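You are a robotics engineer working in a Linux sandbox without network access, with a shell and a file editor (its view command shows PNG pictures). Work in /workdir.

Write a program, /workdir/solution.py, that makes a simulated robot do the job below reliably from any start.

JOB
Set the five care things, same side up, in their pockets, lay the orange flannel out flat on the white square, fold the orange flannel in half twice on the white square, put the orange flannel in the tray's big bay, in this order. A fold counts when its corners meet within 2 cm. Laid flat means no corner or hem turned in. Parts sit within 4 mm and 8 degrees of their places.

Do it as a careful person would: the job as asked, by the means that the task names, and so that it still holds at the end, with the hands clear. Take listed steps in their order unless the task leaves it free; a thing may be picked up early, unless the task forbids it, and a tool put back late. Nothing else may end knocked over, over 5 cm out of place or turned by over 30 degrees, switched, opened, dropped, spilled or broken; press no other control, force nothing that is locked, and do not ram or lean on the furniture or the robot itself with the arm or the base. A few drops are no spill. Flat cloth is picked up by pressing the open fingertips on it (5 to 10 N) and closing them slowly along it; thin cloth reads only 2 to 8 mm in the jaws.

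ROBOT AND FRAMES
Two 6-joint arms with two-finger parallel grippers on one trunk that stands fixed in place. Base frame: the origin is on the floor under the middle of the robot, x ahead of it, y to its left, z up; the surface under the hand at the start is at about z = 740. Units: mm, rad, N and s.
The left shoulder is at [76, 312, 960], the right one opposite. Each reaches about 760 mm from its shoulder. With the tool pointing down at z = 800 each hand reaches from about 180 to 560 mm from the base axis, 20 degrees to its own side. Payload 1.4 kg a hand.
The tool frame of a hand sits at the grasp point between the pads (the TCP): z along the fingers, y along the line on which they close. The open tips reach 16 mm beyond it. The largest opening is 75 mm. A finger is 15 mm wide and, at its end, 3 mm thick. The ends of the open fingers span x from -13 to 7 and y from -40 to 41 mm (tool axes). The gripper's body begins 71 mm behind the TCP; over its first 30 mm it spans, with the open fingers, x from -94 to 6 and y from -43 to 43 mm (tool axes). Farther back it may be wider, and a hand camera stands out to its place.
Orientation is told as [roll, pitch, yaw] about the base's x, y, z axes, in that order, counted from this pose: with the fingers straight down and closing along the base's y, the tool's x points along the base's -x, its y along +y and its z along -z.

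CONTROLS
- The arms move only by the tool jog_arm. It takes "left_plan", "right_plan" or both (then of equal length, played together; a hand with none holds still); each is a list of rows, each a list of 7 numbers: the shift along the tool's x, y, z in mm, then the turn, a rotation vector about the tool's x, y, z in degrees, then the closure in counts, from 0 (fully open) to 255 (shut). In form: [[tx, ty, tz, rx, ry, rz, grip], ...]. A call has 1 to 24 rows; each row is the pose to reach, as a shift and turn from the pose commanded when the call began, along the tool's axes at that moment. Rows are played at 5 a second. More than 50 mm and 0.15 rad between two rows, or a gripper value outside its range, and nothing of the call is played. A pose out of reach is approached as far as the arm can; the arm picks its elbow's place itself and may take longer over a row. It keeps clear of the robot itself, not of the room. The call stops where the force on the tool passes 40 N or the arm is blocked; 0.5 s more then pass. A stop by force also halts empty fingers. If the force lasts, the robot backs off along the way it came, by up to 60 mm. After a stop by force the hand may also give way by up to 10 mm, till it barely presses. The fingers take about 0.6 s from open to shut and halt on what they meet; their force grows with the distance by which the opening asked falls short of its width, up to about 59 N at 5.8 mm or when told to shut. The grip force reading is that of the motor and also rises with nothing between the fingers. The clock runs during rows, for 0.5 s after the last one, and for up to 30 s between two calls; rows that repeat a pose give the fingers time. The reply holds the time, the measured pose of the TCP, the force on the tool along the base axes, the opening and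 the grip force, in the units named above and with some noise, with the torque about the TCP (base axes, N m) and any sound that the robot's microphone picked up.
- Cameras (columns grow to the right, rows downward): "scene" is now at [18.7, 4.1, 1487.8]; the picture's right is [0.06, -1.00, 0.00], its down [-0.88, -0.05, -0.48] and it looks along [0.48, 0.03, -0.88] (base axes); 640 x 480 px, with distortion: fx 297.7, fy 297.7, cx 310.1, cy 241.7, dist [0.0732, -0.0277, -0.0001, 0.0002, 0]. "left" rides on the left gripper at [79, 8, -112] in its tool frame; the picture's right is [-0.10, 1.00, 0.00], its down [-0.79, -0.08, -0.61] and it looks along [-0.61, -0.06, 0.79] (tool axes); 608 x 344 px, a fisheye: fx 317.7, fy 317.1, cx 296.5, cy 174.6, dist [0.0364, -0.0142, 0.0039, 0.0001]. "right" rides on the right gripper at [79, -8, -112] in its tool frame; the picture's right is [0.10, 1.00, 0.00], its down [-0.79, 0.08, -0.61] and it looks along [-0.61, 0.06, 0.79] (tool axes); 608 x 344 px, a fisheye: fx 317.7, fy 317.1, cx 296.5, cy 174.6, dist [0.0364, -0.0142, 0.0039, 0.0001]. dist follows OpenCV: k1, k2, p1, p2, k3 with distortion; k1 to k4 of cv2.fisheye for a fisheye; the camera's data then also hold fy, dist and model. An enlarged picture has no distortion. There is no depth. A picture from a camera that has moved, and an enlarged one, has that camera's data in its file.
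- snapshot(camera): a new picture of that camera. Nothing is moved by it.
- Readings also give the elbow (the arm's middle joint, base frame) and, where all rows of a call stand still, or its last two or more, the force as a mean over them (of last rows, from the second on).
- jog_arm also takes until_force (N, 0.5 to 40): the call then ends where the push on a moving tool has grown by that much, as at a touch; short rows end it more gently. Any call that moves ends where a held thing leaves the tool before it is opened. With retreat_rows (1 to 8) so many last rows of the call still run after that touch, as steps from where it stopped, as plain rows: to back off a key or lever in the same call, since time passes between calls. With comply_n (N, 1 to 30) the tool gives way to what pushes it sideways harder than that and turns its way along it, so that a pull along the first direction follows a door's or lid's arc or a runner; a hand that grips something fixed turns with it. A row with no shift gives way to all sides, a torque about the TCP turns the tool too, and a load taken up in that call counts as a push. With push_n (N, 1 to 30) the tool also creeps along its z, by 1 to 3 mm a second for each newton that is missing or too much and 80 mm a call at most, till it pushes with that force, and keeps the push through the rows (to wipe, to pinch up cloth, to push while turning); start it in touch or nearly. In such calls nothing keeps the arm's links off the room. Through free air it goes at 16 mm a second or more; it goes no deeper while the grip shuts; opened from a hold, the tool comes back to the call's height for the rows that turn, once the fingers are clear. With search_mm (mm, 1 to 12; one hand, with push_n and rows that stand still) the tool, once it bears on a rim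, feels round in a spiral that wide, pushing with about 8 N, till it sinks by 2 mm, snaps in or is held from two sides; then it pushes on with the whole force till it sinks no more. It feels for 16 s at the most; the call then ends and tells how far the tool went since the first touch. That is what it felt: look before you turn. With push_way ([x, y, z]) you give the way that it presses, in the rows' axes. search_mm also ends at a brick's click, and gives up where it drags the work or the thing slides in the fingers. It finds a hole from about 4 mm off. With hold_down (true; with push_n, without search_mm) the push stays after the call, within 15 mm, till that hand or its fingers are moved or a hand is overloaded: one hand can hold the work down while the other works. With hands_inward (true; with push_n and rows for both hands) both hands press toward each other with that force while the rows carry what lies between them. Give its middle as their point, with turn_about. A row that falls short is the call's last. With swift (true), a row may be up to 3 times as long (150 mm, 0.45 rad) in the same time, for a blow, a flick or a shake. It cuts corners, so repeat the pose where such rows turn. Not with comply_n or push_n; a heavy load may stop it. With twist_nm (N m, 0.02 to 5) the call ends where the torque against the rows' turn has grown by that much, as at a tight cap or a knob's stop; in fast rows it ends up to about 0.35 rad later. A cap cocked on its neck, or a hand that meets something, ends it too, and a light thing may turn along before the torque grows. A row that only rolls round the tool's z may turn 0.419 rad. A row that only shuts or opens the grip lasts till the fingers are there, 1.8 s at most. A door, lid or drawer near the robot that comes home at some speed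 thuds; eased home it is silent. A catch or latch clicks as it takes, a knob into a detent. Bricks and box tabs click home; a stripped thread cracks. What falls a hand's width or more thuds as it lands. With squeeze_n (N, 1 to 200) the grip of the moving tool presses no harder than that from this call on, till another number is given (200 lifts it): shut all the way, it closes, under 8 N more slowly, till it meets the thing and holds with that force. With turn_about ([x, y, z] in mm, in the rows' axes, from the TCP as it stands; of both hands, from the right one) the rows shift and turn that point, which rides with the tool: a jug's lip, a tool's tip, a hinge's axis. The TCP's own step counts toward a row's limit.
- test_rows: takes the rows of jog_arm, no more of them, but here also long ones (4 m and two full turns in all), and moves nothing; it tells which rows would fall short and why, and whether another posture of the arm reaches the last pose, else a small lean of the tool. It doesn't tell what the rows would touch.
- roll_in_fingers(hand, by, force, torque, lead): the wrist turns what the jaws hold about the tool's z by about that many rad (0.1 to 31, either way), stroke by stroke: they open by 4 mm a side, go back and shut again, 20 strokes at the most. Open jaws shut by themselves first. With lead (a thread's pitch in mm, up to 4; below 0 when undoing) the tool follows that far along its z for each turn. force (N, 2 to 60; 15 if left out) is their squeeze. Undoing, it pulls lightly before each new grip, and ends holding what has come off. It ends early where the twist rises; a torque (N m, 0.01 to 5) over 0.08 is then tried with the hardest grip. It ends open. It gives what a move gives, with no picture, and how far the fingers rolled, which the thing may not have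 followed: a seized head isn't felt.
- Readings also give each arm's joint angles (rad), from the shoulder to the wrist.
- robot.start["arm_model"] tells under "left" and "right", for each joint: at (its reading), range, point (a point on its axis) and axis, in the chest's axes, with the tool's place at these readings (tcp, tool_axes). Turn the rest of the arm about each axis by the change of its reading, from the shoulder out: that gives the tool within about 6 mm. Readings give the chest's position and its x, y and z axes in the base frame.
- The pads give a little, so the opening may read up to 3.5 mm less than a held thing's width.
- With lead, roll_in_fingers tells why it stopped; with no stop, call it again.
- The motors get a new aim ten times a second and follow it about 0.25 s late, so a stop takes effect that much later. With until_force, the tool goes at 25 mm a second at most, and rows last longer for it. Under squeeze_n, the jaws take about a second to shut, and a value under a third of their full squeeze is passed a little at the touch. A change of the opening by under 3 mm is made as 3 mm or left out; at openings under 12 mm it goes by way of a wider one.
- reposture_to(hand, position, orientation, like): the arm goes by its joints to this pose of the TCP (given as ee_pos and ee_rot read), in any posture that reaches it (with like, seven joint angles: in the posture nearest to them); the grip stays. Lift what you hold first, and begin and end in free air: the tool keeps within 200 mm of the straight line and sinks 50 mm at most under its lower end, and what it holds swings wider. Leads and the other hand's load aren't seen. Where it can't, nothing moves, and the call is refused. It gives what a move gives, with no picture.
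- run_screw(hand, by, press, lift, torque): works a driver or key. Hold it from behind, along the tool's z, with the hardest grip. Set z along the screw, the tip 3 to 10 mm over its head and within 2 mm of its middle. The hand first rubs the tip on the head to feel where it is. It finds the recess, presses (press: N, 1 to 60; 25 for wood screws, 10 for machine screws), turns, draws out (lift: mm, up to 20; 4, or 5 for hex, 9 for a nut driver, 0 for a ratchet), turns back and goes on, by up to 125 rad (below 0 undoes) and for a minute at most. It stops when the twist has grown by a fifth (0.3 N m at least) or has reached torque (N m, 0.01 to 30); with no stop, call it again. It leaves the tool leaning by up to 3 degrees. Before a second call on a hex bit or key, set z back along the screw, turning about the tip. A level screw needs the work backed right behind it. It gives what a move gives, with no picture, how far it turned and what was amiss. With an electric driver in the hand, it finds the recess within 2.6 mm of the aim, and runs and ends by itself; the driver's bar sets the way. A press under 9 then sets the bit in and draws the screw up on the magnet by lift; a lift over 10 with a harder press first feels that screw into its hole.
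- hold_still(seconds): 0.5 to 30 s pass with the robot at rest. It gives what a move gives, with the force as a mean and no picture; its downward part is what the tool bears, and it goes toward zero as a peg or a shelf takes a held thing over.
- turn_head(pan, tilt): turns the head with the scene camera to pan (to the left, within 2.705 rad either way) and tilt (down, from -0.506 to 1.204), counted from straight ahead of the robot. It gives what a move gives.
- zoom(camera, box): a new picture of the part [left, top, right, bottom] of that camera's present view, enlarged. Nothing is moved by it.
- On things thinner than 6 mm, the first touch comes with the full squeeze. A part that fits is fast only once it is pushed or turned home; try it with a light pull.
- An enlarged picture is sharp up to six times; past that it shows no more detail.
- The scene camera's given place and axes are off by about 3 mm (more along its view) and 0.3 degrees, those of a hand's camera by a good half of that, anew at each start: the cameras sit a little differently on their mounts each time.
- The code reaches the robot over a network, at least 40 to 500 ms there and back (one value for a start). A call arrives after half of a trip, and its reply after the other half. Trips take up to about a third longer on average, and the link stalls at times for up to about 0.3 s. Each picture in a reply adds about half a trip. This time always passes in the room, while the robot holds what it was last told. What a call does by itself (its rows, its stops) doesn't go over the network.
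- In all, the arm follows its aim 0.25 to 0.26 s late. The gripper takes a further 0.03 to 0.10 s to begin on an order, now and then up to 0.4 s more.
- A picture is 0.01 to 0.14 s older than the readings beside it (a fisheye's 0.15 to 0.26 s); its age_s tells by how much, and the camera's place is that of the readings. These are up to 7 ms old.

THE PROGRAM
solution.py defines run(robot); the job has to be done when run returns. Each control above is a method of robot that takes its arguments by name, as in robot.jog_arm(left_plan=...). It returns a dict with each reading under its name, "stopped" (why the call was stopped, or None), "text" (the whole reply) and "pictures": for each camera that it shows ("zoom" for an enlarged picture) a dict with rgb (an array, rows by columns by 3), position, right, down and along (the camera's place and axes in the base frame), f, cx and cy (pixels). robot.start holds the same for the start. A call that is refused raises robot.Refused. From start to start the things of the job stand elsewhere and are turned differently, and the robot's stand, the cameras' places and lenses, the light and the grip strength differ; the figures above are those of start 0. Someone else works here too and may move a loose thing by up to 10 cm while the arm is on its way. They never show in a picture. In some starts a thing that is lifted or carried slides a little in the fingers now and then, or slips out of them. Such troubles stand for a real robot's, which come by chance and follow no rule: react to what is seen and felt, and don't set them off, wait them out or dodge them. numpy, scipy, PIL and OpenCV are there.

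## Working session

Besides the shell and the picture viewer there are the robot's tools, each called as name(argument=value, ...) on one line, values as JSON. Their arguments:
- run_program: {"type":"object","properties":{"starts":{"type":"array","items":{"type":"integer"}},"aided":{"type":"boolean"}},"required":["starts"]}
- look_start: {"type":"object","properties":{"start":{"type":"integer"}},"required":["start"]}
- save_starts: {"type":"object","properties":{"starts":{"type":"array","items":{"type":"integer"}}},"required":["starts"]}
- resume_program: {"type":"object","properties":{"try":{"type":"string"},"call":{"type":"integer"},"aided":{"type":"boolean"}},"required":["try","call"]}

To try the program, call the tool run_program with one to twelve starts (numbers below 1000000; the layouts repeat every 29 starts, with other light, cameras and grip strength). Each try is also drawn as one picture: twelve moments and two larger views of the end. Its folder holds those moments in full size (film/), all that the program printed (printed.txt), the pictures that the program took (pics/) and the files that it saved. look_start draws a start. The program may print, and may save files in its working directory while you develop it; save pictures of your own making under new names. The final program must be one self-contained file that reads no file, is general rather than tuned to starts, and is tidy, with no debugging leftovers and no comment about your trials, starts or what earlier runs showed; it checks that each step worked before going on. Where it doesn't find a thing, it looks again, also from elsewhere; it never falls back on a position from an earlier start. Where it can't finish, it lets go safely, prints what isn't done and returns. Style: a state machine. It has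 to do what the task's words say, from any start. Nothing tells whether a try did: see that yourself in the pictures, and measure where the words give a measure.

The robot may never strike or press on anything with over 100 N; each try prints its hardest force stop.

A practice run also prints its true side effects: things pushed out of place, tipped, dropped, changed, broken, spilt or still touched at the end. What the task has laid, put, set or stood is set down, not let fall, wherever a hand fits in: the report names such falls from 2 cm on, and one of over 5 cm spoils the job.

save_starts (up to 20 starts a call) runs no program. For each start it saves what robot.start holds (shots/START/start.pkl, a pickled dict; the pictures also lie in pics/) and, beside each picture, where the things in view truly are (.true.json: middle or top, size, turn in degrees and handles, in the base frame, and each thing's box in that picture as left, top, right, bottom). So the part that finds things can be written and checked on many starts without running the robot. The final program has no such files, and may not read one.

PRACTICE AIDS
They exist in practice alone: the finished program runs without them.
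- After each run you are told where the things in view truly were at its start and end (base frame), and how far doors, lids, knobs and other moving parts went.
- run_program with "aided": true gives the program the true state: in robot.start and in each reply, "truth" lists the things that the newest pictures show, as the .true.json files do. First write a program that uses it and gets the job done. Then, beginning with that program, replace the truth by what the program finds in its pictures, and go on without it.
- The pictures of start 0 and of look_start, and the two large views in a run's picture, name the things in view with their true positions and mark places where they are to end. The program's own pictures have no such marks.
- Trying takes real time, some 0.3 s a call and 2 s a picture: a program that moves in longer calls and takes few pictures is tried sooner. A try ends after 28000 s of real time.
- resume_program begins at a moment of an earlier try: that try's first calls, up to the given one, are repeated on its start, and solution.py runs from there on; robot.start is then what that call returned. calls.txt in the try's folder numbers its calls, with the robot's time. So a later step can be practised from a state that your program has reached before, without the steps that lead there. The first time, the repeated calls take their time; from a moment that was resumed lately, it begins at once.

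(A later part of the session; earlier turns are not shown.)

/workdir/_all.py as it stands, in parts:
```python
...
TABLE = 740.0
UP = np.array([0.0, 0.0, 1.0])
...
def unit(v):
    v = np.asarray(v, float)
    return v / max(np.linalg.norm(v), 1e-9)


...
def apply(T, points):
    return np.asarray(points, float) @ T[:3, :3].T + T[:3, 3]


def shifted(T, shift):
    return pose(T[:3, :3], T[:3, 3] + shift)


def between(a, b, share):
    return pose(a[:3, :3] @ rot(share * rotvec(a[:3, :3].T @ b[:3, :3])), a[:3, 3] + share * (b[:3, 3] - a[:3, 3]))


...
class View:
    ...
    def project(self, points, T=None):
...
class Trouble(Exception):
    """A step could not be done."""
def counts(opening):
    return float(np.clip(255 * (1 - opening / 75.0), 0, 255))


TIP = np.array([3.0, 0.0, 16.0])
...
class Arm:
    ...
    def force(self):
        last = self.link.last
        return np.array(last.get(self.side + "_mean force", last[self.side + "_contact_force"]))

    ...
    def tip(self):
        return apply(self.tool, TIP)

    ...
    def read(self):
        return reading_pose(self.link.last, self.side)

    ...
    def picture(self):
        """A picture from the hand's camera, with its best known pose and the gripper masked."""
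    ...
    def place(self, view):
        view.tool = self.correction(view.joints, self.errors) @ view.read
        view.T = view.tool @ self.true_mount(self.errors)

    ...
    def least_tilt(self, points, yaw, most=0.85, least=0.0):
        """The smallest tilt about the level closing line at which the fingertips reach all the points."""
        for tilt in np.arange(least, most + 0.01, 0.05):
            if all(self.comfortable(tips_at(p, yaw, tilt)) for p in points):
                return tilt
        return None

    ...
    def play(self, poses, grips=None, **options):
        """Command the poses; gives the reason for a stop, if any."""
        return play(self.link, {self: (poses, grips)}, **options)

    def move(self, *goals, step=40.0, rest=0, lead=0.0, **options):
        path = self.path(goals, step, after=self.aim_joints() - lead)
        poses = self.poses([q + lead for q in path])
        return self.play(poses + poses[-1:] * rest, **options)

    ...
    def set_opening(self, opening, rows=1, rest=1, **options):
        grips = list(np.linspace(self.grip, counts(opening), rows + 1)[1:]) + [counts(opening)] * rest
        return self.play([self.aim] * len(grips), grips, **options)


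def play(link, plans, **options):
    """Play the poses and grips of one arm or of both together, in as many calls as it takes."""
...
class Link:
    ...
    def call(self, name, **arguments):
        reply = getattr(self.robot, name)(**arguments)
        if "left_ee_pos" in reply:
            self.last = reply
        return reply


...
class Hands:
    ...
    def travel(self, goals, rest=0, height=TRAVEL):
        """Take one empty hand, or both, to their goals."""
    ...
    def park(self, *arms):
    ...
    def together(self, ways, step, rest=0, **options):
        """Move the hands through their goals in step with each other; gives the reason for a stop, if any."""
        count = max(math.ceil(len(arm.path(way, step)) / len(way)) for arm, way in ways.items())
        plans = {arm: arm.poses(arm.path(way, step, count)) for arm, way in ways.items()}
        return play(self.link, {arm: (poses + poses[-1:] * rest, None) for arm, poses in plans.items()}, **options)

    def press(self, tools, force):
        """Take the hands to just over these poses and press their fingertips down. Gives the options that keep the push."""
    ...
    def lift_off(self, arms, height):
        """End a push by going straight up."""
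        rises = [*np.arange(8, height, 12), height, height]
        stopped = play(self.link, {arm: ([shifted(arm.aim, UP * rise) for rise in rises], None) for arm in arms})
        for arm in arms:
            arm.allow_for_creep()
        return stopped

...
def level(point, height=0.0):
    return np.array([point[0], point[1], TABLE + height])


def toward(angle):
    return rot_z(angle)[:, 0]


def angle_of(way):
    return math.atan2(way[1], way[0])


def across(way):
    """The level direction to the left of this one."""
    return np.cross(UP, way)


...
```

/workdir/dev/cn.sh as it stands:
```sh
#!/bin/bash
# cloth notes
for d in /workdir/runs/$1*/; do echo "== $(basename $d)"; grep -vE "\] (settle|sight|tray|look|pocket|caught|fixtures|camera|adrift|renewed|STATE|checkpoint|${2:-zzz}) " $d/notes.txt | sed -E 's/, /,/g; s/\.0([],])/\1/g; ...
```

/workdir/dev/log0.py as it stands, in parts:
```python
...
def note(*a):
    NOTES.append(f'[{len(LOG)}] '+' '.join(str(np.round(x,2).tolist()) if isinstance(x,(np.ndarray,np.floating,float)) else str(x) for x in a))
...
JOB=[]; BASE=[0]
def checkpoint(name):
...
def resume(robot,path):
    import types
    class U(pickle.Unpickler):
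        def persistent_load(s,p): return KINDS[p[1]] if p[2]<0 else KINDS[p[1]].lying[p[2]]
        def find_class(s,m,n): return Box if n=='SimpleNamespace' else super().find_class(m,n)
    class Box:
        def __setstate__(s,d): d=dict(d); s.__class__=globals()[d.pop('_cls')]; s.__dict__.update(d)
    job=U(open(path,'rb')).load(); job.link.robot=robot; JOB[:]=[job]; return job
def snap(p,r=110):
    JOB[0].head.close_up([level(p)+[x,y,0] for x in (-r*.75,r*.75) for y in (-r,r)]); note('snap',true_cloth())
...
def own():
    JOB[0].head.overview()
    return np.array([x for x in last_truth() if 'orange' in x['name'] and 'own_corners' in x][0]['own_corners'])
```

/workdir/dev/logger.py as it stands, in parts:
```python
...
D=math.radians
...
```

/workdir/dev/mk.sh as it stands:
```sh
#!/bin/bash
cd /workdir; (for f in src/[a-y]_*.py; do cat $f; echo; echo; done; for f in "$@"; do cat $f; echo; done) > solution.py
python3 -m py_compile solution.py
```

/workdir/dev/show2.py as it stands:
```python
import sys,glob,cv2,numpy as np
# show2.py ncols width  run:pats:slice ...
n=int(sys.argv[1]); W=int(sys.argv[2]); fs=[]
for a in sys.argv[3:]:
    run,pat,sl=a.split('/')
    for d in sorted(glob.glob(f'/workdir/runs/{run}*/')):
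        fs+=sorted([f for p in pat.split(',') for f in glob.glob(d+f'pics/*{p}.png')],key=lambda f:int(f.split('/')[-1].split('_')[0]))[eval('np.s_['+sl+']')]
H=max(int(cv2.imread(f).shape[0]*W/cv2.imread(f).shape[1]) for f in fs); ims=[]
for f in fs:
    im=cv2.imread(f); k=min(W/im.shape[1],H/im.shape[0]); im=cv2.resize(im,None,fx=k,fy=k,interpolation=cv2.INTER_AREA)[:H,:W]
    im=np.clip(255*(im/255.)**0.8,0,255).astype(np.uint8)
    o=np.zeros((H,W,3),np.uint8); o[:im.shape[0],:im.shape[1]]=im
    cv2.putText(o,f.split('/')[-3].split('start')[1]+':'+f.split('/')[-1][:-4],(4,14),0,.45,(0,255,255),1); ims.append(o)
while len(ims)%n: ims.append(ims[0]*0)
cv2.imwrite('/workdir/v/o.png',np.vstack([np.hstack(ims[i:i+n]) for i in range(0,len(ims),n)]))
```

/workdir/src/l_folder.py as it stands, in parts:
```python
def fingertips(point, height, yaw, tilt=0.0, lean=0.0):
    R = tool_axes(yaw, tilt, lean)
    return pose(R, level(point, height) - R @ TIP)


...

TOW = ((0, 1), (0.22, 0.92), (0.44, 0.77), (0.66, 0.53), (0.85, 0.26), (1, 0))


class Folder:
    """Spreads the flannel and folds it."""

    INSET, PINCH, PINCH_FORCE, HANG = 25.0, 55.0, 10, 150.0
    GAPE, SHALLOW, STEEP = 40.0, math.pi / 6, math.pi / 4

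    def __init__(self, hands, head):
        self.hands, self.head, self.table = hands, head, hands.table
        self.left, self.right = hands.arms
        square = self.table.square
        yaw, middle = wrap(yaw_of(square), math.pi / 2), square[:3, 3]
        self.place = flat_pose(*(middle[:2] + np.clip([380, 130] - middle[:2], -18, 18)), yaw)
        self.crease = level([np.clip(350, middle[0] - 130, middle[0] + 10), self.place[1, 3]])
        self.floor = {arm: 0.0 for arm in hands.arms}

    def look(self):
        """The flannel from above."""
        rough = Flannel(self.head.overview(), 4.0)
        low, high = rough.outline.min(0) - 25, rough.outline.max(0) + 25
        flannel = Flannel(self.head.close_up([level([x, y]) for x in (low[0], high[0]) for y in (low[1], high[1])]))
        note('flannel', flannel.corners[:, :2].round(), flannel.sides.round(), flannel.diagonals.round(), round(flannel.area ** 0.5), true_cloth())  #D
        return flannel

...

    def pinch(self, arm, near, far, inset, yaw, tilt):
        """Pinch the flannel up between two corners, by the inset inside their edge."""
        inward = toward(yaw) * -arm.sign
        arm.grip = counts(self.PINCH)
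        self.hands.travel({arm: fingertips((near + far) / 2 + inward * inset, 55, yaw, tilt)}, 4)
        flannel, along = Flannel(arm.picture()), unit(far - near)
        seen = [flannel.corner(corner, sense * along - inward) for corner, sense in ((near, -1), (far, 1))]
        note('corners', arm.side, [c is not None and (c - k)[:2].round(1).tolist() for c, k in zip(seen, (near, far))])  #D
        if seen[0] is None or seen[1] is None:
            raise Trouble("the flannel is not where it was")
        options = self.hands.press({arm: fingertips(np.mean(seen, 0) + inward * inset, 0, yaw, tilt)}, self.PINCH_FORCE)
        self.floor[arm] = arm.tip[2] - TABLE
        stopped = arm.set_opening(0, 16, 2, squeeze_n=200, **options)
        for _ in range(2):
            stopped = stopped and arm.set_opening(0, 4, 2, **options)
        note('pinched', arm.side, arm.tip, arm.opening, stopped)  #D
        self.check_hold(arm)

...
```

View /workdir/v/o.png

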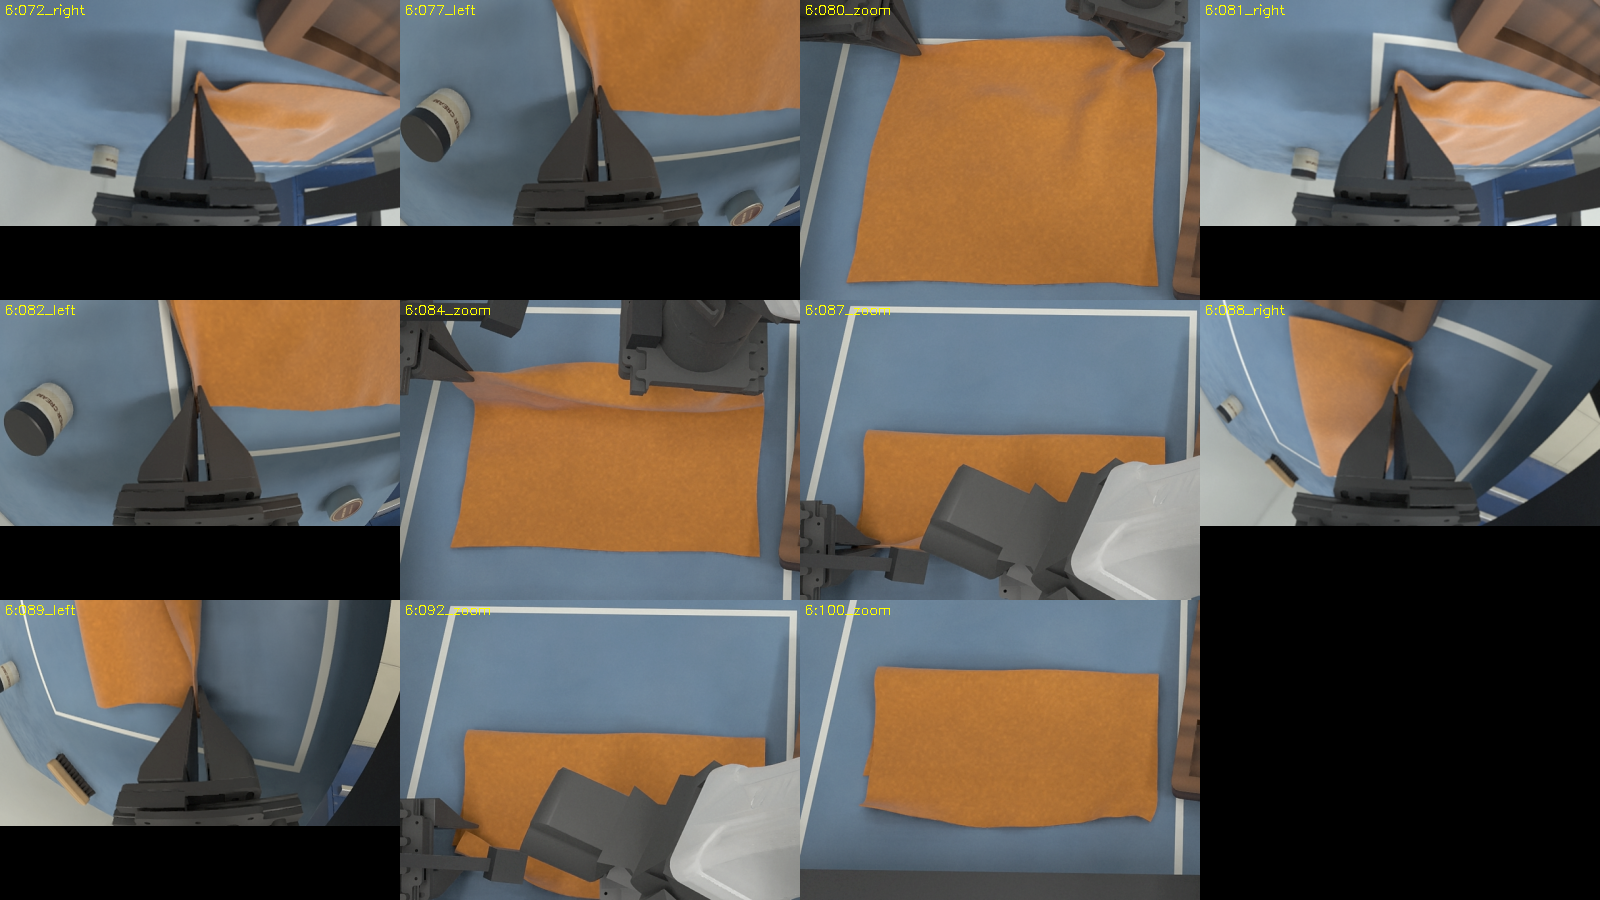

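```bash
cd /workdir && cp src/l_folder.py dev/old_folder.py && python3 - <<'E'
s=open('src/l_folder.py').read()
a=s.index('    def pinch(')
s=s[:a]+'''    def pinch(self, arm, grip):
        """Press one fingertip on the flannel near its edge and the other beside it, and close them."""
        arm.grip = counts(self.GAPE)
        tool = grip.tool(grip.edge + grip.outward * (self.GAPE / 2 - self.FLAP), 0)
        options = self.hands.press({arm: tool}, self.PINCH_FORCE)
        self.floor[arm] = arm.tip[2] - TABLE
        stopped = arm.set_opening(0, 12, 2, squeeze_n=200, **options)
        for _ in range(2):
            stopped = stopped and arm.set_opening(0, 4, 2, **options)
        note('pinched', arm.side, arm.tip - apply(tool, TIP), arm.opening, stopped)  #D
        self.check_hold(arm)

    def check_hold(self, *arms):
        for arm in arms:
            if not 1.0 < arm.opening < 10:
                raise Trouble(f"the flannel is not in the {arm.side} hand")

    def carry(self, stations, step, rest):
        stopped = self.hands.together({arm: [station[arm] for station in stations] for arm in stations[0]}, step, rest)
        self.check_hold(*stations[0])
        if stopped:
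            raise Trouble(stopped)

    def turn_over(self, grips, ends):
        """Carry the held edge over in an arc and let go of it at the ends."""
        starts = {arm: level(arm.tip) for arm in grips}

        def station(arm, s):
            along = (1 - math.cos(math.pi * s)) / 2
            point, height = starts[arm] + (ends[arm] - starts[arm]) * along, self.floor[arm] + 15 - 7 * s + 85 * math.sin(math.pi * s)
            return grips[arm].tool(point, height, 0.4 * along, 1 - 0.6 * along)

        self.carry([{arm: station(arm, s) for arm in grips} for s in np.arange(1, 17) / 16], 14, 2)
        note('over', *[arm.tip - ends[arm] for arm in grips])  #D
        play(self.hands.link, {arm: ([arm.aim] * 5, [counts(gap) for gap in (8, 16, 24, 24, 24)]) for arm in grips})
        self.hands.together({arm: [shifted(arm.tool, UP * 50 - grips[arm].outward * 12)] for arm in grips}, 10)
        self.hands.park()

    def fold_once(self, flannel):
        """Take the far hem by its corners and lay it on the near one."""
        corners = flannel.corners
        along = unit(corners[2] - corners[1])
        outward, grips = -across(along), {}
        for arm, edge in ((self.right, corners[1] + along * 22), (self.left, corners[2] - along * 22)):
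            tilt = arm.least_tilt([edge, level(edge, 40)], angle_of(along), least=-0.1 * arm.sign)
            grips[arm] = Grip(edge, outward, 1, tilt)
            self.pinch(arm, grips[arm])
        self.hands.lift_off(grips, 15)
        corners = self.look().corners
        along = unit(corners[3] - corners[0])
        inward = -across(along) * (self.FLAP + 8)
        self.turn_over(grips, {self.right: corners[0] + along * 22 + inward, self.left: corners[3] - along * 22 + inward})

    def fold_again(self, flannel, back=45):
        """Take the doubled flannel's left end and lay it on the right one."""
        corners, arm = flannel.corners, self.left
        along = unit(corners[2] - corners[3])
        grips = {arm: Grip(corners[3] + along * back, across(along), -1, 0.0)}
        self.pinch(arm, grips[arm])
        self.hands.lift_off(grips, 15)
        corners = self.look().corners
        along = unit(corners[1] - corners[0])
        self.turn_over(grips, {arm: corners[0] + along * back + across(along) * (self.FLAP + 8)})
'''
s=s.replace("    INSET, PINCH, PINCH_FORCE, HANG = 25.0, 55.0, 10, 150.0\n    GAPE, SHALLOW, STEEP = 40.0, math.pi / 6, math.pi / 4\n","    INSET, GAPE, FLAP, PINCH_FORCE = 25.0, 36.0, 22.0, 8\n")
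s=s.replace('''TOW = ((0, 1), (0.22, 0.92), (0.44, 0.77), (0.66, 0.53), (0.85, 0.26), (1, 0))
''','''class Grip:
    """A hold on the flannel's edge, with the jaws closing across it. The hand heads along the edge, to the left
    (side 1) or to the right (side -1) of the way outward, and is tilted that way."""

    def __init__(self, edge, outward, side, tilt):
        self.edge, self.outward, self.side, self.tilt = edge, outward, side, tilt

    def tool(self, point, height, lean=0.0, share=1.0):
        """The pose with the fingertips at the point, leaning so that they point outward, and with a share of the tilt."""
        return fingertips(point, height, angle_of(self.outward) + self.side * math.pi / 2, self.tilt * share, -self.side * lean)
''')
s=s.replace("        self.crease = level([np.clip(350, middle[0] - 130, middle[0] + 10), self.place[1, 3]])\n","")
open('src/l_folder.py','w').write(s)
E
cat > dev/c2.py <<'E'
@guarded
def run(robot):
    j=resume(robot,'/workdir/runs/048_start6/ck_flat.pkl'); f=j.folder; BASE[0]=50
    f.fold_once(f.look()); fl=f.look(); checkpoint('f1')
    f.fold_again(fl); f.look(); checkpoint('f2')
E
dev/mk.sh dev/log0.py src/z_main.py dev/c2.py
```

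```text
(no output)
```

resume_program(try="048_start6", call=50, aided=true)

```text
start 6: the program ran to its end; ended at 183 s after 37 calls; force stops 0; side effects: none; picture: runs/055_start6/film.png
truly, at the start (base frame, mm): wooden care tray middle [347.0, -151.0, 751.0], turned 83.0 degrees; small wax tin middle [298.0, 447.0, 753.0], turned -70.0 degrees; crepe eraser middle [304.0, -412.0, 754.0], turned 3.0 degrees; small wax tin middle [663.0, -275.0, 753.0], turned 16.0 degrees; cream jar middle [620.0, 274.0, 764.0], turned -89.0 degrees; welt brush middle [548.0, 495.0, 758.0], turned -154.0 degrees; orange flannel middle [491.0, 185.0, 749.0], its own corners [[398.0, 99.0, 741.0], [533.0, 30.0, 743.0], [588.0, 272.0, 741.0], [446.0, 336.0, 741.0]], 57% lying open; white square top [347.0, 180.0, 740.0], turned -90.0 degrees; tray's big bay top [339.0, -217.0, 745.0], turned 83.0 degrees
truly, at the end (base frame, mm): wooden care tray middle [347.0, -151.0, 751.0], turned 83.0 degrees; small wax tin middle [298.0, 447.0, 753.0], turned -70.0 degrees; crepe eraser middle [304.0, -412.0, 754.0], turned 3.0 degrees; small wax tin middle [663.0, -275.0, 753.0], turned 16.0 degrees; cream jar middle [620.0, 274.0, 764.0], turned -89.0 degrees; welt brush middle [548.0, 495.0, 758.0], turned -154.0 degrees; orange flannel middle [315.0, 132.0, 749.0], its own corners [[249.0, 64.0, 741.0], [312.0, 61.0, 744.0], [227.0, 160.0, 741.0], [379.0, 171.0, 767.0]], 27% lying open; white square top [347.0, 180.0, 740.0], turned -90.0 degrees; tray's big bay top [339.0, -217.0, 745.0], turned 83.0 degrees
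```

```bash
cd /workdir && dev/cn.sh 055 "pressed" 22 230; grep checkpoint runs/055*/notes.txt; python3 dev/show2.py 4 400 055/zoom/-4:
```

```text
== 055_start6
[2] flannel [[247,44],[501,35],[495,288],[247,291]] [255,253,247,247] [348,361] 249 TRUE [[246,46],[503,38],[496,295],[246,296]]
[7] pinched right [-0.9,7.58,2.25] 1.7 None
[10] pinched left [-1.97,-3.05,0.3] 1.7 None
[13] flannel [[261,43],[503,45],[491,288],[272,296]] [242,243,219,254] [336,341] 241 TRUE [[260,45],[495,55],[490,282],[270,301]]
[15] over [0.84,5.56,14.12] [-1.65,-1.8,8.41]
[23] flannel [[252,47],[361,40],[367,295],[275,298]] [110,255,92,251] [273,272] 159 TRUE1 gaps [64,2] [31,-4] at [[251,50,741],[274,303,741]]
[26] pinched left [-4.47,-3.59,1.56] 1.4 None
[29] flannel [[253,55],[362,49],[371,290],[279,308]] [110,241,94,254] [262,272] 159 TRUE1 gaps [64,4] [32,-2] at [[252,58,741],[277,313,742]]
[31] over [-3.07,0.19,11.89]
[37] flannel [[249,61],[358,44],[390,172],[248,174]] [110,132,142,113] [180,170] 122 TRUE1 gaps [63,-3] [-152,-11] at [[249,64,741],[379,171,767]]
[23] checkpoint f1 73
[37] checkpoint f2 87
```

View /workdir/v/o.png

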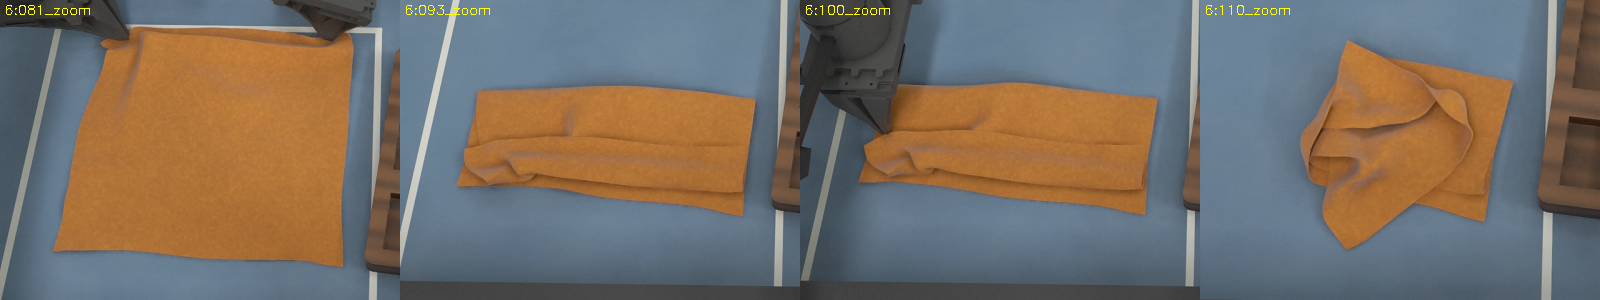

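```bash
cd /workdir && cat >> dev/log0.py <<'E'
def tipshot(arm,r=40):
    v=arm.picture(); u=v.project(arm.tip[None])[0]
    JOB[0].link.call('zoom',camera=arm.side,box=[int(u[0]-r*4/3),int(u[1]-r),int(u[0]+r*4/3),int(u[1]+r)])
E
cat > dev/c2.py <<'E'
@guarded
def run(robot):
    j=resume(robot,'/workdir/runs/048_start6/ck_flat.pkl'); f=j.folder; L=f.left
    for gape,flap,k in [(30,9,2),(30,12,1),(30,15,2),(30,18,1),(24,12,2),(24,15,1),(36,22,2),(20,9,1)]:
        f.GAPE,f.FLAP=gape,flap
        C=f.look().corners; along=unit(C[2]-C[1]); out=-across(along)
        g=Grip(C[2]-along*15,out,1,-.1) if k==2 else Grip(C[1]+along*15,out,1,-.1)
        if k==1: g=Grip(C[1]+along*15,out,-1,.25)
        try: f.pinch(L,g)
        except Trouble: pass
        j.hands.lift_off([L],15); tipshot(L); note('corner',gape,flap,(own()[k]-L.tip).round())
        L.move(shifted(L.tool,-UP*12-out*gape/2),step=8); L.set_opening(45,3,2); L.move(shifted(L.tool,UP*50)); j.hands.park()
E
dev/mk.sh dev/log0.py src/z_main.py dev/c2.py
```

```text
(no output)
```

resume_program(try="048_start6", call=50, aided=true)

```text
start 6: the program ran to its end; ended at 326 s after 119 calls; force stops 0; side effects: none; picture: runs/056_start6/film.png
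truly, at the start (base frame, mm): wooden care tray middle [347.0, -151.0, 751.0], turned 83.0 degrees; small wax tin middle [298.0, 447.0, 753.0], turned -70.0 degrees; crepe eraser middle [304.0, -412.0, 754.0], turned 3.0 degrees; small wax tin middle [663.0, -275.0, 753.0], turned 16.0 degrees; cream jar middle [620.0, 274.0, 764.0], turned -89.0 degrees; welt brush middle [548.0, 495.0, 758.0], turned -154.0 degrees; orange flannel middle [491.0, 185.0, 749.0], its own corners [[398.0, 99.0, 741.0], [533.0, 30.0, 743.0], [588.0, 272.0, 741.0], [446.0, 336.0, 741.0]], 57% lying open; white square top [347.0, 180.0, 740.0], turned -90.0 degrees; tray's big bay top [339.0, -217.0, 745.0], turned 83.0 degrees
truly, at the end (base frame, mm): wooden care tray middle [347.0, -151.0, 751.0], turned 83.0 degrees; small wax tin middle [298.0, 447.0, 753.0], turned -70.0 degrees; crepe eraser middle [304.0, -412.0, 754.0], turned 3.0 degrees; small wax tin middle [663.0, -275.0, 753.0], turned 16.0 degrees; cream jar middle [620.0, 274.0, 764.0], turned -89.0 degrees; welt brush middle [548.0, 495.0, 758.0], turned -154.0 degrees; orange flannel middle [381.0, 169.0, 741.0], its own corners [[250.0, 45.0, 741.0], [496.0, 32.0, 742.0], [506.0, 289.0, 741.0], [254.0, 299.0, 742.0]], 100% lying open; white square top [347.0, 180.0, 740.0], turned -90.0 degrees; tray's big bay top [339.0, -217.0, 745.0], turned 83.0 degrees
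```

```bash
cd /workdir && dev/cn.sh 056 "pressed|flannel" 22 130; python3 dev/show2.py 4 400 056/zoom/1::2
```

```text
== 056_start6
[5] pinched left [-2.15,-3.02,0.91] 0.0 None
[9] corner 30 9 [0,21,-7]
[20] pinched left [0.97,-0.39,1.31] 0.0 None
[24] corner 30 12 [1,-10,-6]
[34] pinched left [-1,-3.7,0.6] 0.0 None
[38] corner 30 15 [4,22,-7]
[49] pinched left [2.17,-0.56,0.51] 0.0 None
[53] corner 30 18 [4,-13,-3]
[63] pinched left [0.05,-3.53,0.59] 0.0 None
[67] corner 24 12 [3,23,-6]
[79] pinched left [3.1,-2.63,0.51] 0.0 None
[83] corner 24 15 [3,-12,-4]
[94] pinched left [0.82,-3.68,1.21] 0.0 None
[98] corner 36 22 [6,24,-7]
[110] pinched left [-0.42,0.23,1.31] 0.0 None
[114] corner 20 9 [1,-13,-6]
```

View /workdir/v/o.png

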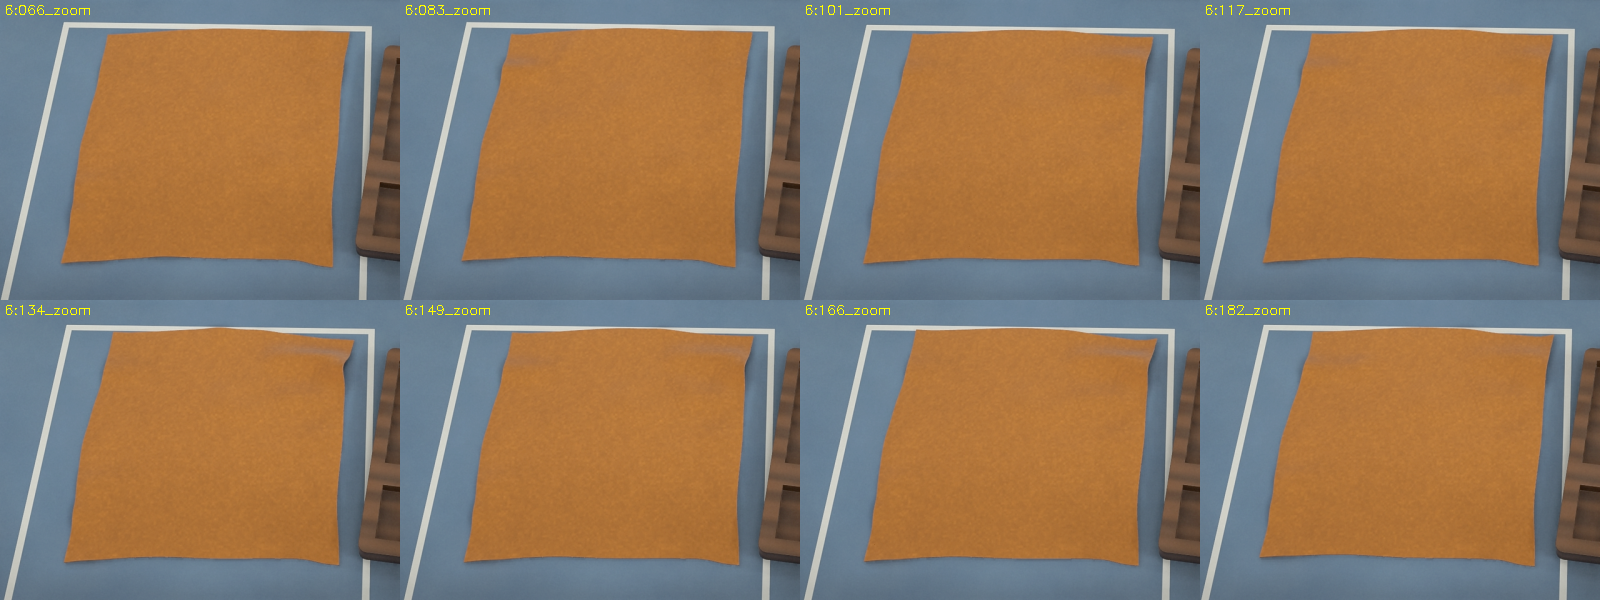

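```bash
cd /workdir && grep pressed runs/056*/notes.txt | cut -c1-150; python3 dev/show2.py 4 400 056/zoom/2::2
```

```text
[4] pressed None (array([-0.92158269, -1.19908793, -0.05325952]), array([-1.01,  0.85,  6.03]))
[19] pressed None (array([-0.83017375,  0.70817459,  0.11493928]), array([-0.4 ,  0.54,  6.27]))
[33] pressed None (array([-1.34005359, -1.47334901,  0.04527005]), array([-1.33,  1.16,  6.53]))
[48] pressed None (array([-1.05432145,  0.6962808 ,  0.21882535]), array([-0.59,  0.43,  5.72]))
[62] pressed None (array([-1.43508709, -1.41825034, -0.04780411]), array([-1.46,  0.83,  6.14]))
[77] pressed None (array([-1.04851494, -0.00135964,  0.12348673]), array([-0.62,  0.07,  6.36]))
[92] pressed None (array([-1.09438931, -0.81700062, -0.36345145]), array([-1.16,  1.02,  6.01]))
[108] pressed None (array([-0.83366498,  1.13869957,  0.21910959]), array([-1.06,  0.52,  5.5 ]))
```

View /workdir/v/o.png

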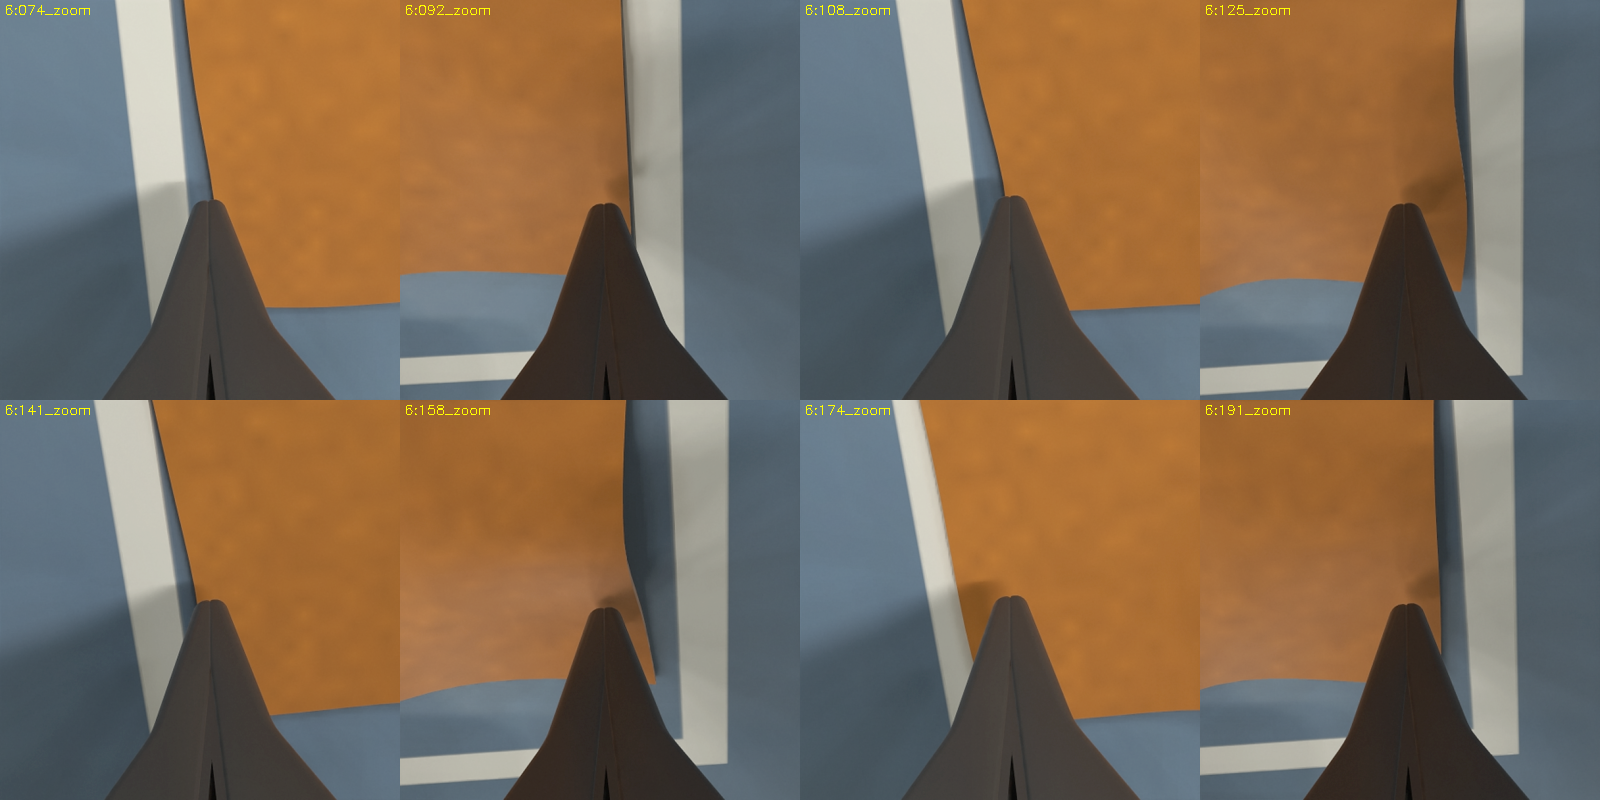

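```bash
cd /workdir && cp src/l_folder.py dev/classic_folder.py && cp dev/old_folder.py src/l_folder.py && grep -h "pinched" runs/048*/notes.txt runs/051*/notes.txt | cut -c1-110; cat > dev/c2.py <<'E'
def both(self,C,op,F,rows):
    R,L=self.right,self.left
    yaw=angle_of(C[2:].sum(0)-C[:2].sum(0)); u=toward(yaw); out=-across(u)
    P={R:C[:2].mean(0)+u*15,L:C[2:].mean(0)-u*19}
    T={R:R.least_tilt([level(P[R],0),level(P[R],135)],yaw,least=.25),L:-.1}
    for a in P: a.grip=counts(op)
    self.hands.travel({a:fingertips(P[a],30,yaw,T[a]) for a in P})
    for a in P: self.hands.press({a:fingertips(P[a],0,yaw,T[a])},F)
    g=[counts(o) for o in np.linspace(op,0,rows+1)[1:]]+[255]*2
    st=play(self.hands.link,{a:([a.aim]*len(g),g) for a in P},squeeze_n=200); o=(R.opening,L.opening); fz=(R.force[2],L.force[2])
    aims={a:a.aim for a in P}
    self.hands.lift_off(P,25); D=own(); snap([370,170],150)
    note('RES',op,F,rows,st and st[:30],o,fz,(R.opening,L.opening),'asym',round((D[0]+D[1]-2*R.tip)@out),round((D[2]+D[3]-2*L.tip)@out),'off',round((R.tip-P[R])@out),round((L.tip-P[L])@out),'len',round((D[1]-D[0])@out),round((D[2]-D[3])@out))
    play(self.hands.link,{a:([between(a.aim,aims[a],s) for s in (.3,.6,.8,1,1)],None) for a in P})
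    g=[counts(o) for o in np.linspace(0,op+8,9)[1:]]+[counts(op+8)]*2
    play(self.hands.link,{a:([a.aim]*len(g),g) for a in P})
    self.hands.lift_off(P,55); self.hands.park()
@guarded
def run(robot):
    j=resume(robot,'/workdir/runs/048_start6/ck_flat.pkl'); f=j.folder
    for op,F,rows in [(55,10,16),(55,10,16),(70,10,16),(70,7,16),(45,10,12),(45,7,12),(55,7,16),(55,14,16)]:
        both(f,f.look().corners,op,F,rows)
E
dev/mk.sh dev/log0.py src/z_main.py dev/c2.py
```

```text
[66] pinched right [391.56, 25.67, 746.46] 4.1 None
[71] pinched left [394.78, 225.25, 733.23] 2.0 None
[56] pinched right [376.83, 58.54, 742.14] 2.0 None
[61] pinched left [372.17, 261.97, 740.8] 2.0 None
[56] pinched right [392.64, 72.85, 745.53] 2.1 None
[62] pinched left [386.55, 274.13, 739.74] 2.1 None
[94] pinched right [381.85, -10.37, 741.89] 2.4 None
[99] pinched left [363.61, 193.9, 736.08] 2.4 None
[56] pinched right [374.36, 57.38, 742.34] 2.4 None
[62] pinched left [367.1, 251.86, 741.5] 4.4 None
```

resume_program(try="048_start6", call=50, aided=true)

```text
start 6: the program ran to its end; ended at 468 s after 144 calls; force stops 0; side effects: none; picture: runs/057_start6/film.png
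truly, at the start (base frame, mm): wooden care tray middle [347.0, -151.0, 751.0], turned 83.0 degrees; small wax tin middle [298.0, 447.0, 753.0], turned -70.0 degrees; crepe eraser middle [304.0, -412.0, 754.0], turned 3.0 degrees; small wax tin middle [663.0, -275.0, 753.0], turned 16.0 degrees; cream jar middle [620.0, 274.0, 764.0], turned -89.0 degrees; welt brush middle [548.0, 495.0, 758.0], turned -154.0 degrees; orange flannel middle [491.0, 185.0, 749.0], its own corners [[398.0, 99.0, 741.0], [533.0, 30.0, 743.0], [588.0, 272.0, 741.0], [446.0, 336.0, 741.0]], 57% lying open; white square top [347.0, 180.0, 740.0], turned -90.0 degrees; tray's big bay top [339.0, -217.0, 745.0], turned 83.0 degrees
truly, at the end (base frame, mm): wooden care tray middle [347.0, -151.0, 751.0], turned 83.0 degrees; small wax tin middle [298.0, 447.0, 753.0], turned -70.0 degrees; crepe eraser middle [304.0, -412.0, 754.0], turned 3.0 degrees; small wax tin middle [663.0, -275.0, 753.0], turned 16.0 degrees; cream jar middle [620.0, 274.0, 764.0], turned -89.0 degrees; welt brush middle [548.0, 495.0, 758.0], turned -154.0 degrees; orange flannel middle [346.0, 159.0, 752.0], its own corners [[347.0, 24.0, 741.0], [411.0, 42.0, 742.0], [368.0, 292.0, 741.0], [285.0, 255.0, 741.0]], 36% lying open; white square top [347.0, 180.0, 740.0], turned -90.0 degrees; tray's big bay top [339.0, -217.0, 745.0], turned 83.0 degrees
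```

```bash
cd /workdir && dev/cn.sh 057 "pressed|snap" 22 130; python3 dev/show2.py 4 400 057/zoom/1::2
```

```text
== 057_start6
[2] flannel [[247,44],[501,35],[495,288],[247,291]] [255,253,247,247] [348,361] 249 TRUE [[246,46],[503,38],[496,295],[246,296]]
[12] RES 55 10 16 None (2,2.0) (np.float64(13.04),np.float64(2.63)) (2,2.0) asym -3 3 off 1 1 len 218 210
[20] flannel [[264,40],[481,32],[481,286],[265,294]] [217,254,216,254] [328,340] 231 TRUE [[263,43],[483,35],[482,292],[263,299]]
[30] RES 55 10 16 None (2.4,2.4) (np.float64(13.44),np.float64(2.76)) (2.4,2.4) asym 3 3 off 0 1 len 174 178
[38] flannel [[281,38],[466,31],[466,283],[282,291]] [185,252,184,253] [307,318] 214 TRUE [[280,41],[467,34],[468,289],[280,296]]
[48] RES 70 10 16 None (10.9,3.1) (np.float64(11.6),np.float64(3.77)) (10.9,3.1) asym 0 4 off 1 1 len 141 108
[56] flannel [[302,41],[387,44],[382,227],[315,291]] [85,184,92,250] [203,257] 134 TRUE [[302,44],[452,39],[438,293],[313,295]]
[66] RES 70 7 16 STOP 
[74] flannel [[330,43],[422,42],[419,285],[334,300]] [91,243,87,257] [258,273] 152 TRUE [[331,44],[423,45],[420,291],[315,279]]
[84] RES 45 10 12 STOP 
[92] flannel [[288,40],[429,39],[409,292],[314,290]] [142,253,95,251] [279,276] 165 TRUE [[287,43],[431,42],[409,299],[310,274]]
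[102] RES 45 7 12 STOP 
[110] flannel [[302,34],[430,44],[393,292],[297,283]] [129,252,97,249] [274,274] 158 TRUE [[301,37],[432,47],[393,298],[298,271]]
[120] RES 55 7 16 None (6.1,3.7) (np.float64(9.07),np.float64(3.61)) (5.8,3.7) asym 3 -5 off 2 1 len 86 48
[128] flannel [[321,27],[425,41],[386,292],[296,277]] [105,254,91,251] [272,269] 154 TRUE [[321,30],[427,45],[387,297],[298,266]]
[138] RES 55 14 16 STOP 
```

View /workdir/v/o.png

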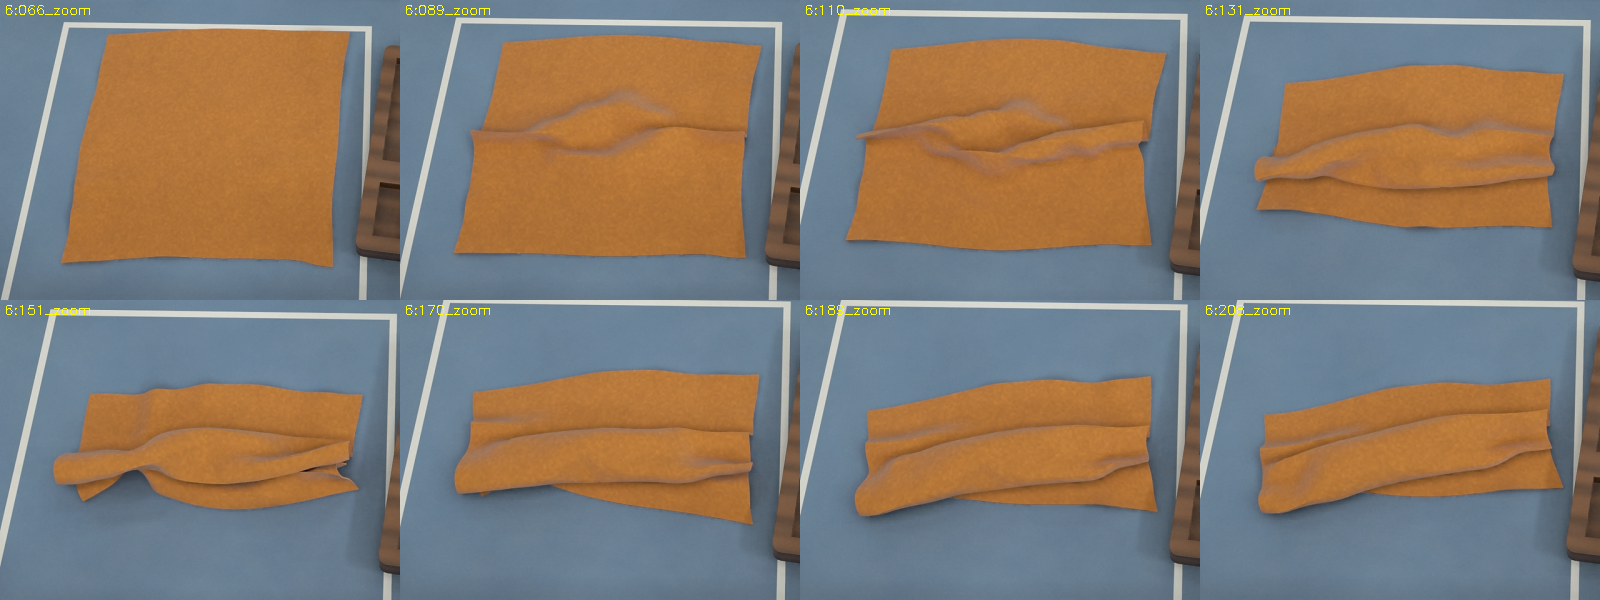

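```bash
cd /workdir && python3 - <<'E'
import json,glob,numpy as np
seen={}
for s in range(29):
    f=glob.glob(f'shots/{s}/**/*scene.true.json',recursive=True)[0]
    t=json.load(open(f)); t=t if isinstance(t,list) else t.get('things',t)
    c=[x for x in t if 'own_corners' in x][0]; q=[x for x in t if 'white square' in x['name']][0]
    p=np.array(q.get('centre') or q.get('top'))
    k=str((np.array(c['own_corners'])-p)[:,:2].round().astype(int).tolist())
    seen.setdefault(k,[]).append(s)
for k,v in seen.items(): print(k,v)
E
python3 dev/show2.py 4 400 051_start14/zoom/7:11; ls runs/051_start14/pics | grep zoom.png | tr '\n' ' '; grep -E "spread|drawn" runs/051_start14/notes.txt | cut -c1-200 | head -5
```

```text
[[-21, -100], [115, -168], [168, 75], [24, 137]] [0]
[[68, -48], [201, -124], [268, 115], [129, 186]] [1]
[[62, -47], [196, -119], [256, 121], [117, 189]] [2]
[[51, -81], [186, -150], [241, 92], [99, 156]] [3, 4, 6, 7, 8, 9, 10, 12, 13, 14, 15, 21, 23, 25, 26]
[[91, -87], [228, -157], [283, 84], [141, 149]] [5]
[[-17, -56], [121, -121], [168, 123], [23, 182]] [11]
[[24, -107], [169, -154], [185, 92], [34, 134]] [16]
[[30, -109], [166, -178], [221, 63], [78, 128]] [17]
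[[25, -94], [157, -170], [224, 69], [85, 140]] [18]
[[15, -61], [153, -124], [198, 120], [52, 178]] [19]
[[26, -71], [157, -146], [225, 93], [85, 164]] [20]
[[108, -77], [253, -127], [274, 119], [124, 164]] [22]
[[30, -89], [160, -169], [233, 68], [95, 143]] [24]
[[-6, -87], [134, -146], [171, 98], [23, 152]] [27]
[[23, -75], [151, -160], [233, 73], [99, 154]] [28]
003_zoom.png 004_zoom.png 006_zoom.png 007_zoom.png 008_zoom.png 009_zoom.png 010_zoom.png 011_zoom.png 047_zoom.png 061_zoom.png 074_zoom.png 086_zoom.png 098_zoom.png 134_zoom.png 142_zoom.png 145_zoom.png 152_zoom.png [39] spread (np.int64(0), np.int64(3)) [([420.0, 10.0], [-165.0, -20.0]), ([462.0, 207.0], [-201.0, -4.0])]
[44] drawn None (array([6.40375661, 1.70187784, 0.17501098]), array([3.04, 1.11, 5.51])) (array([-1.1931869 ,  3.18801179, -2.45735768]), array([ 2.36, -0.41,  2.3 ]))
[50] spread (np.int64(0), np.int64(2)) [([262.0, -7.0], [-9.0, -9.0]), ([457.0, 212.0], [9.0, 10.0])]
[54] drawn None (array([4.22709594, 6.29686597, 0.96383279]), array([2.38, 2.59, 6.69])) (array([-0.31569473, -2.39943705, -4.95959133]), array([-2.22, -0.63,  4.14]))
[60] spread (np.int64(1), np.int64(3)) [([476.0, -2.0], [9.0, -8.0]), ([271.0, 206.0], [-8.0, 8.0])]
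```

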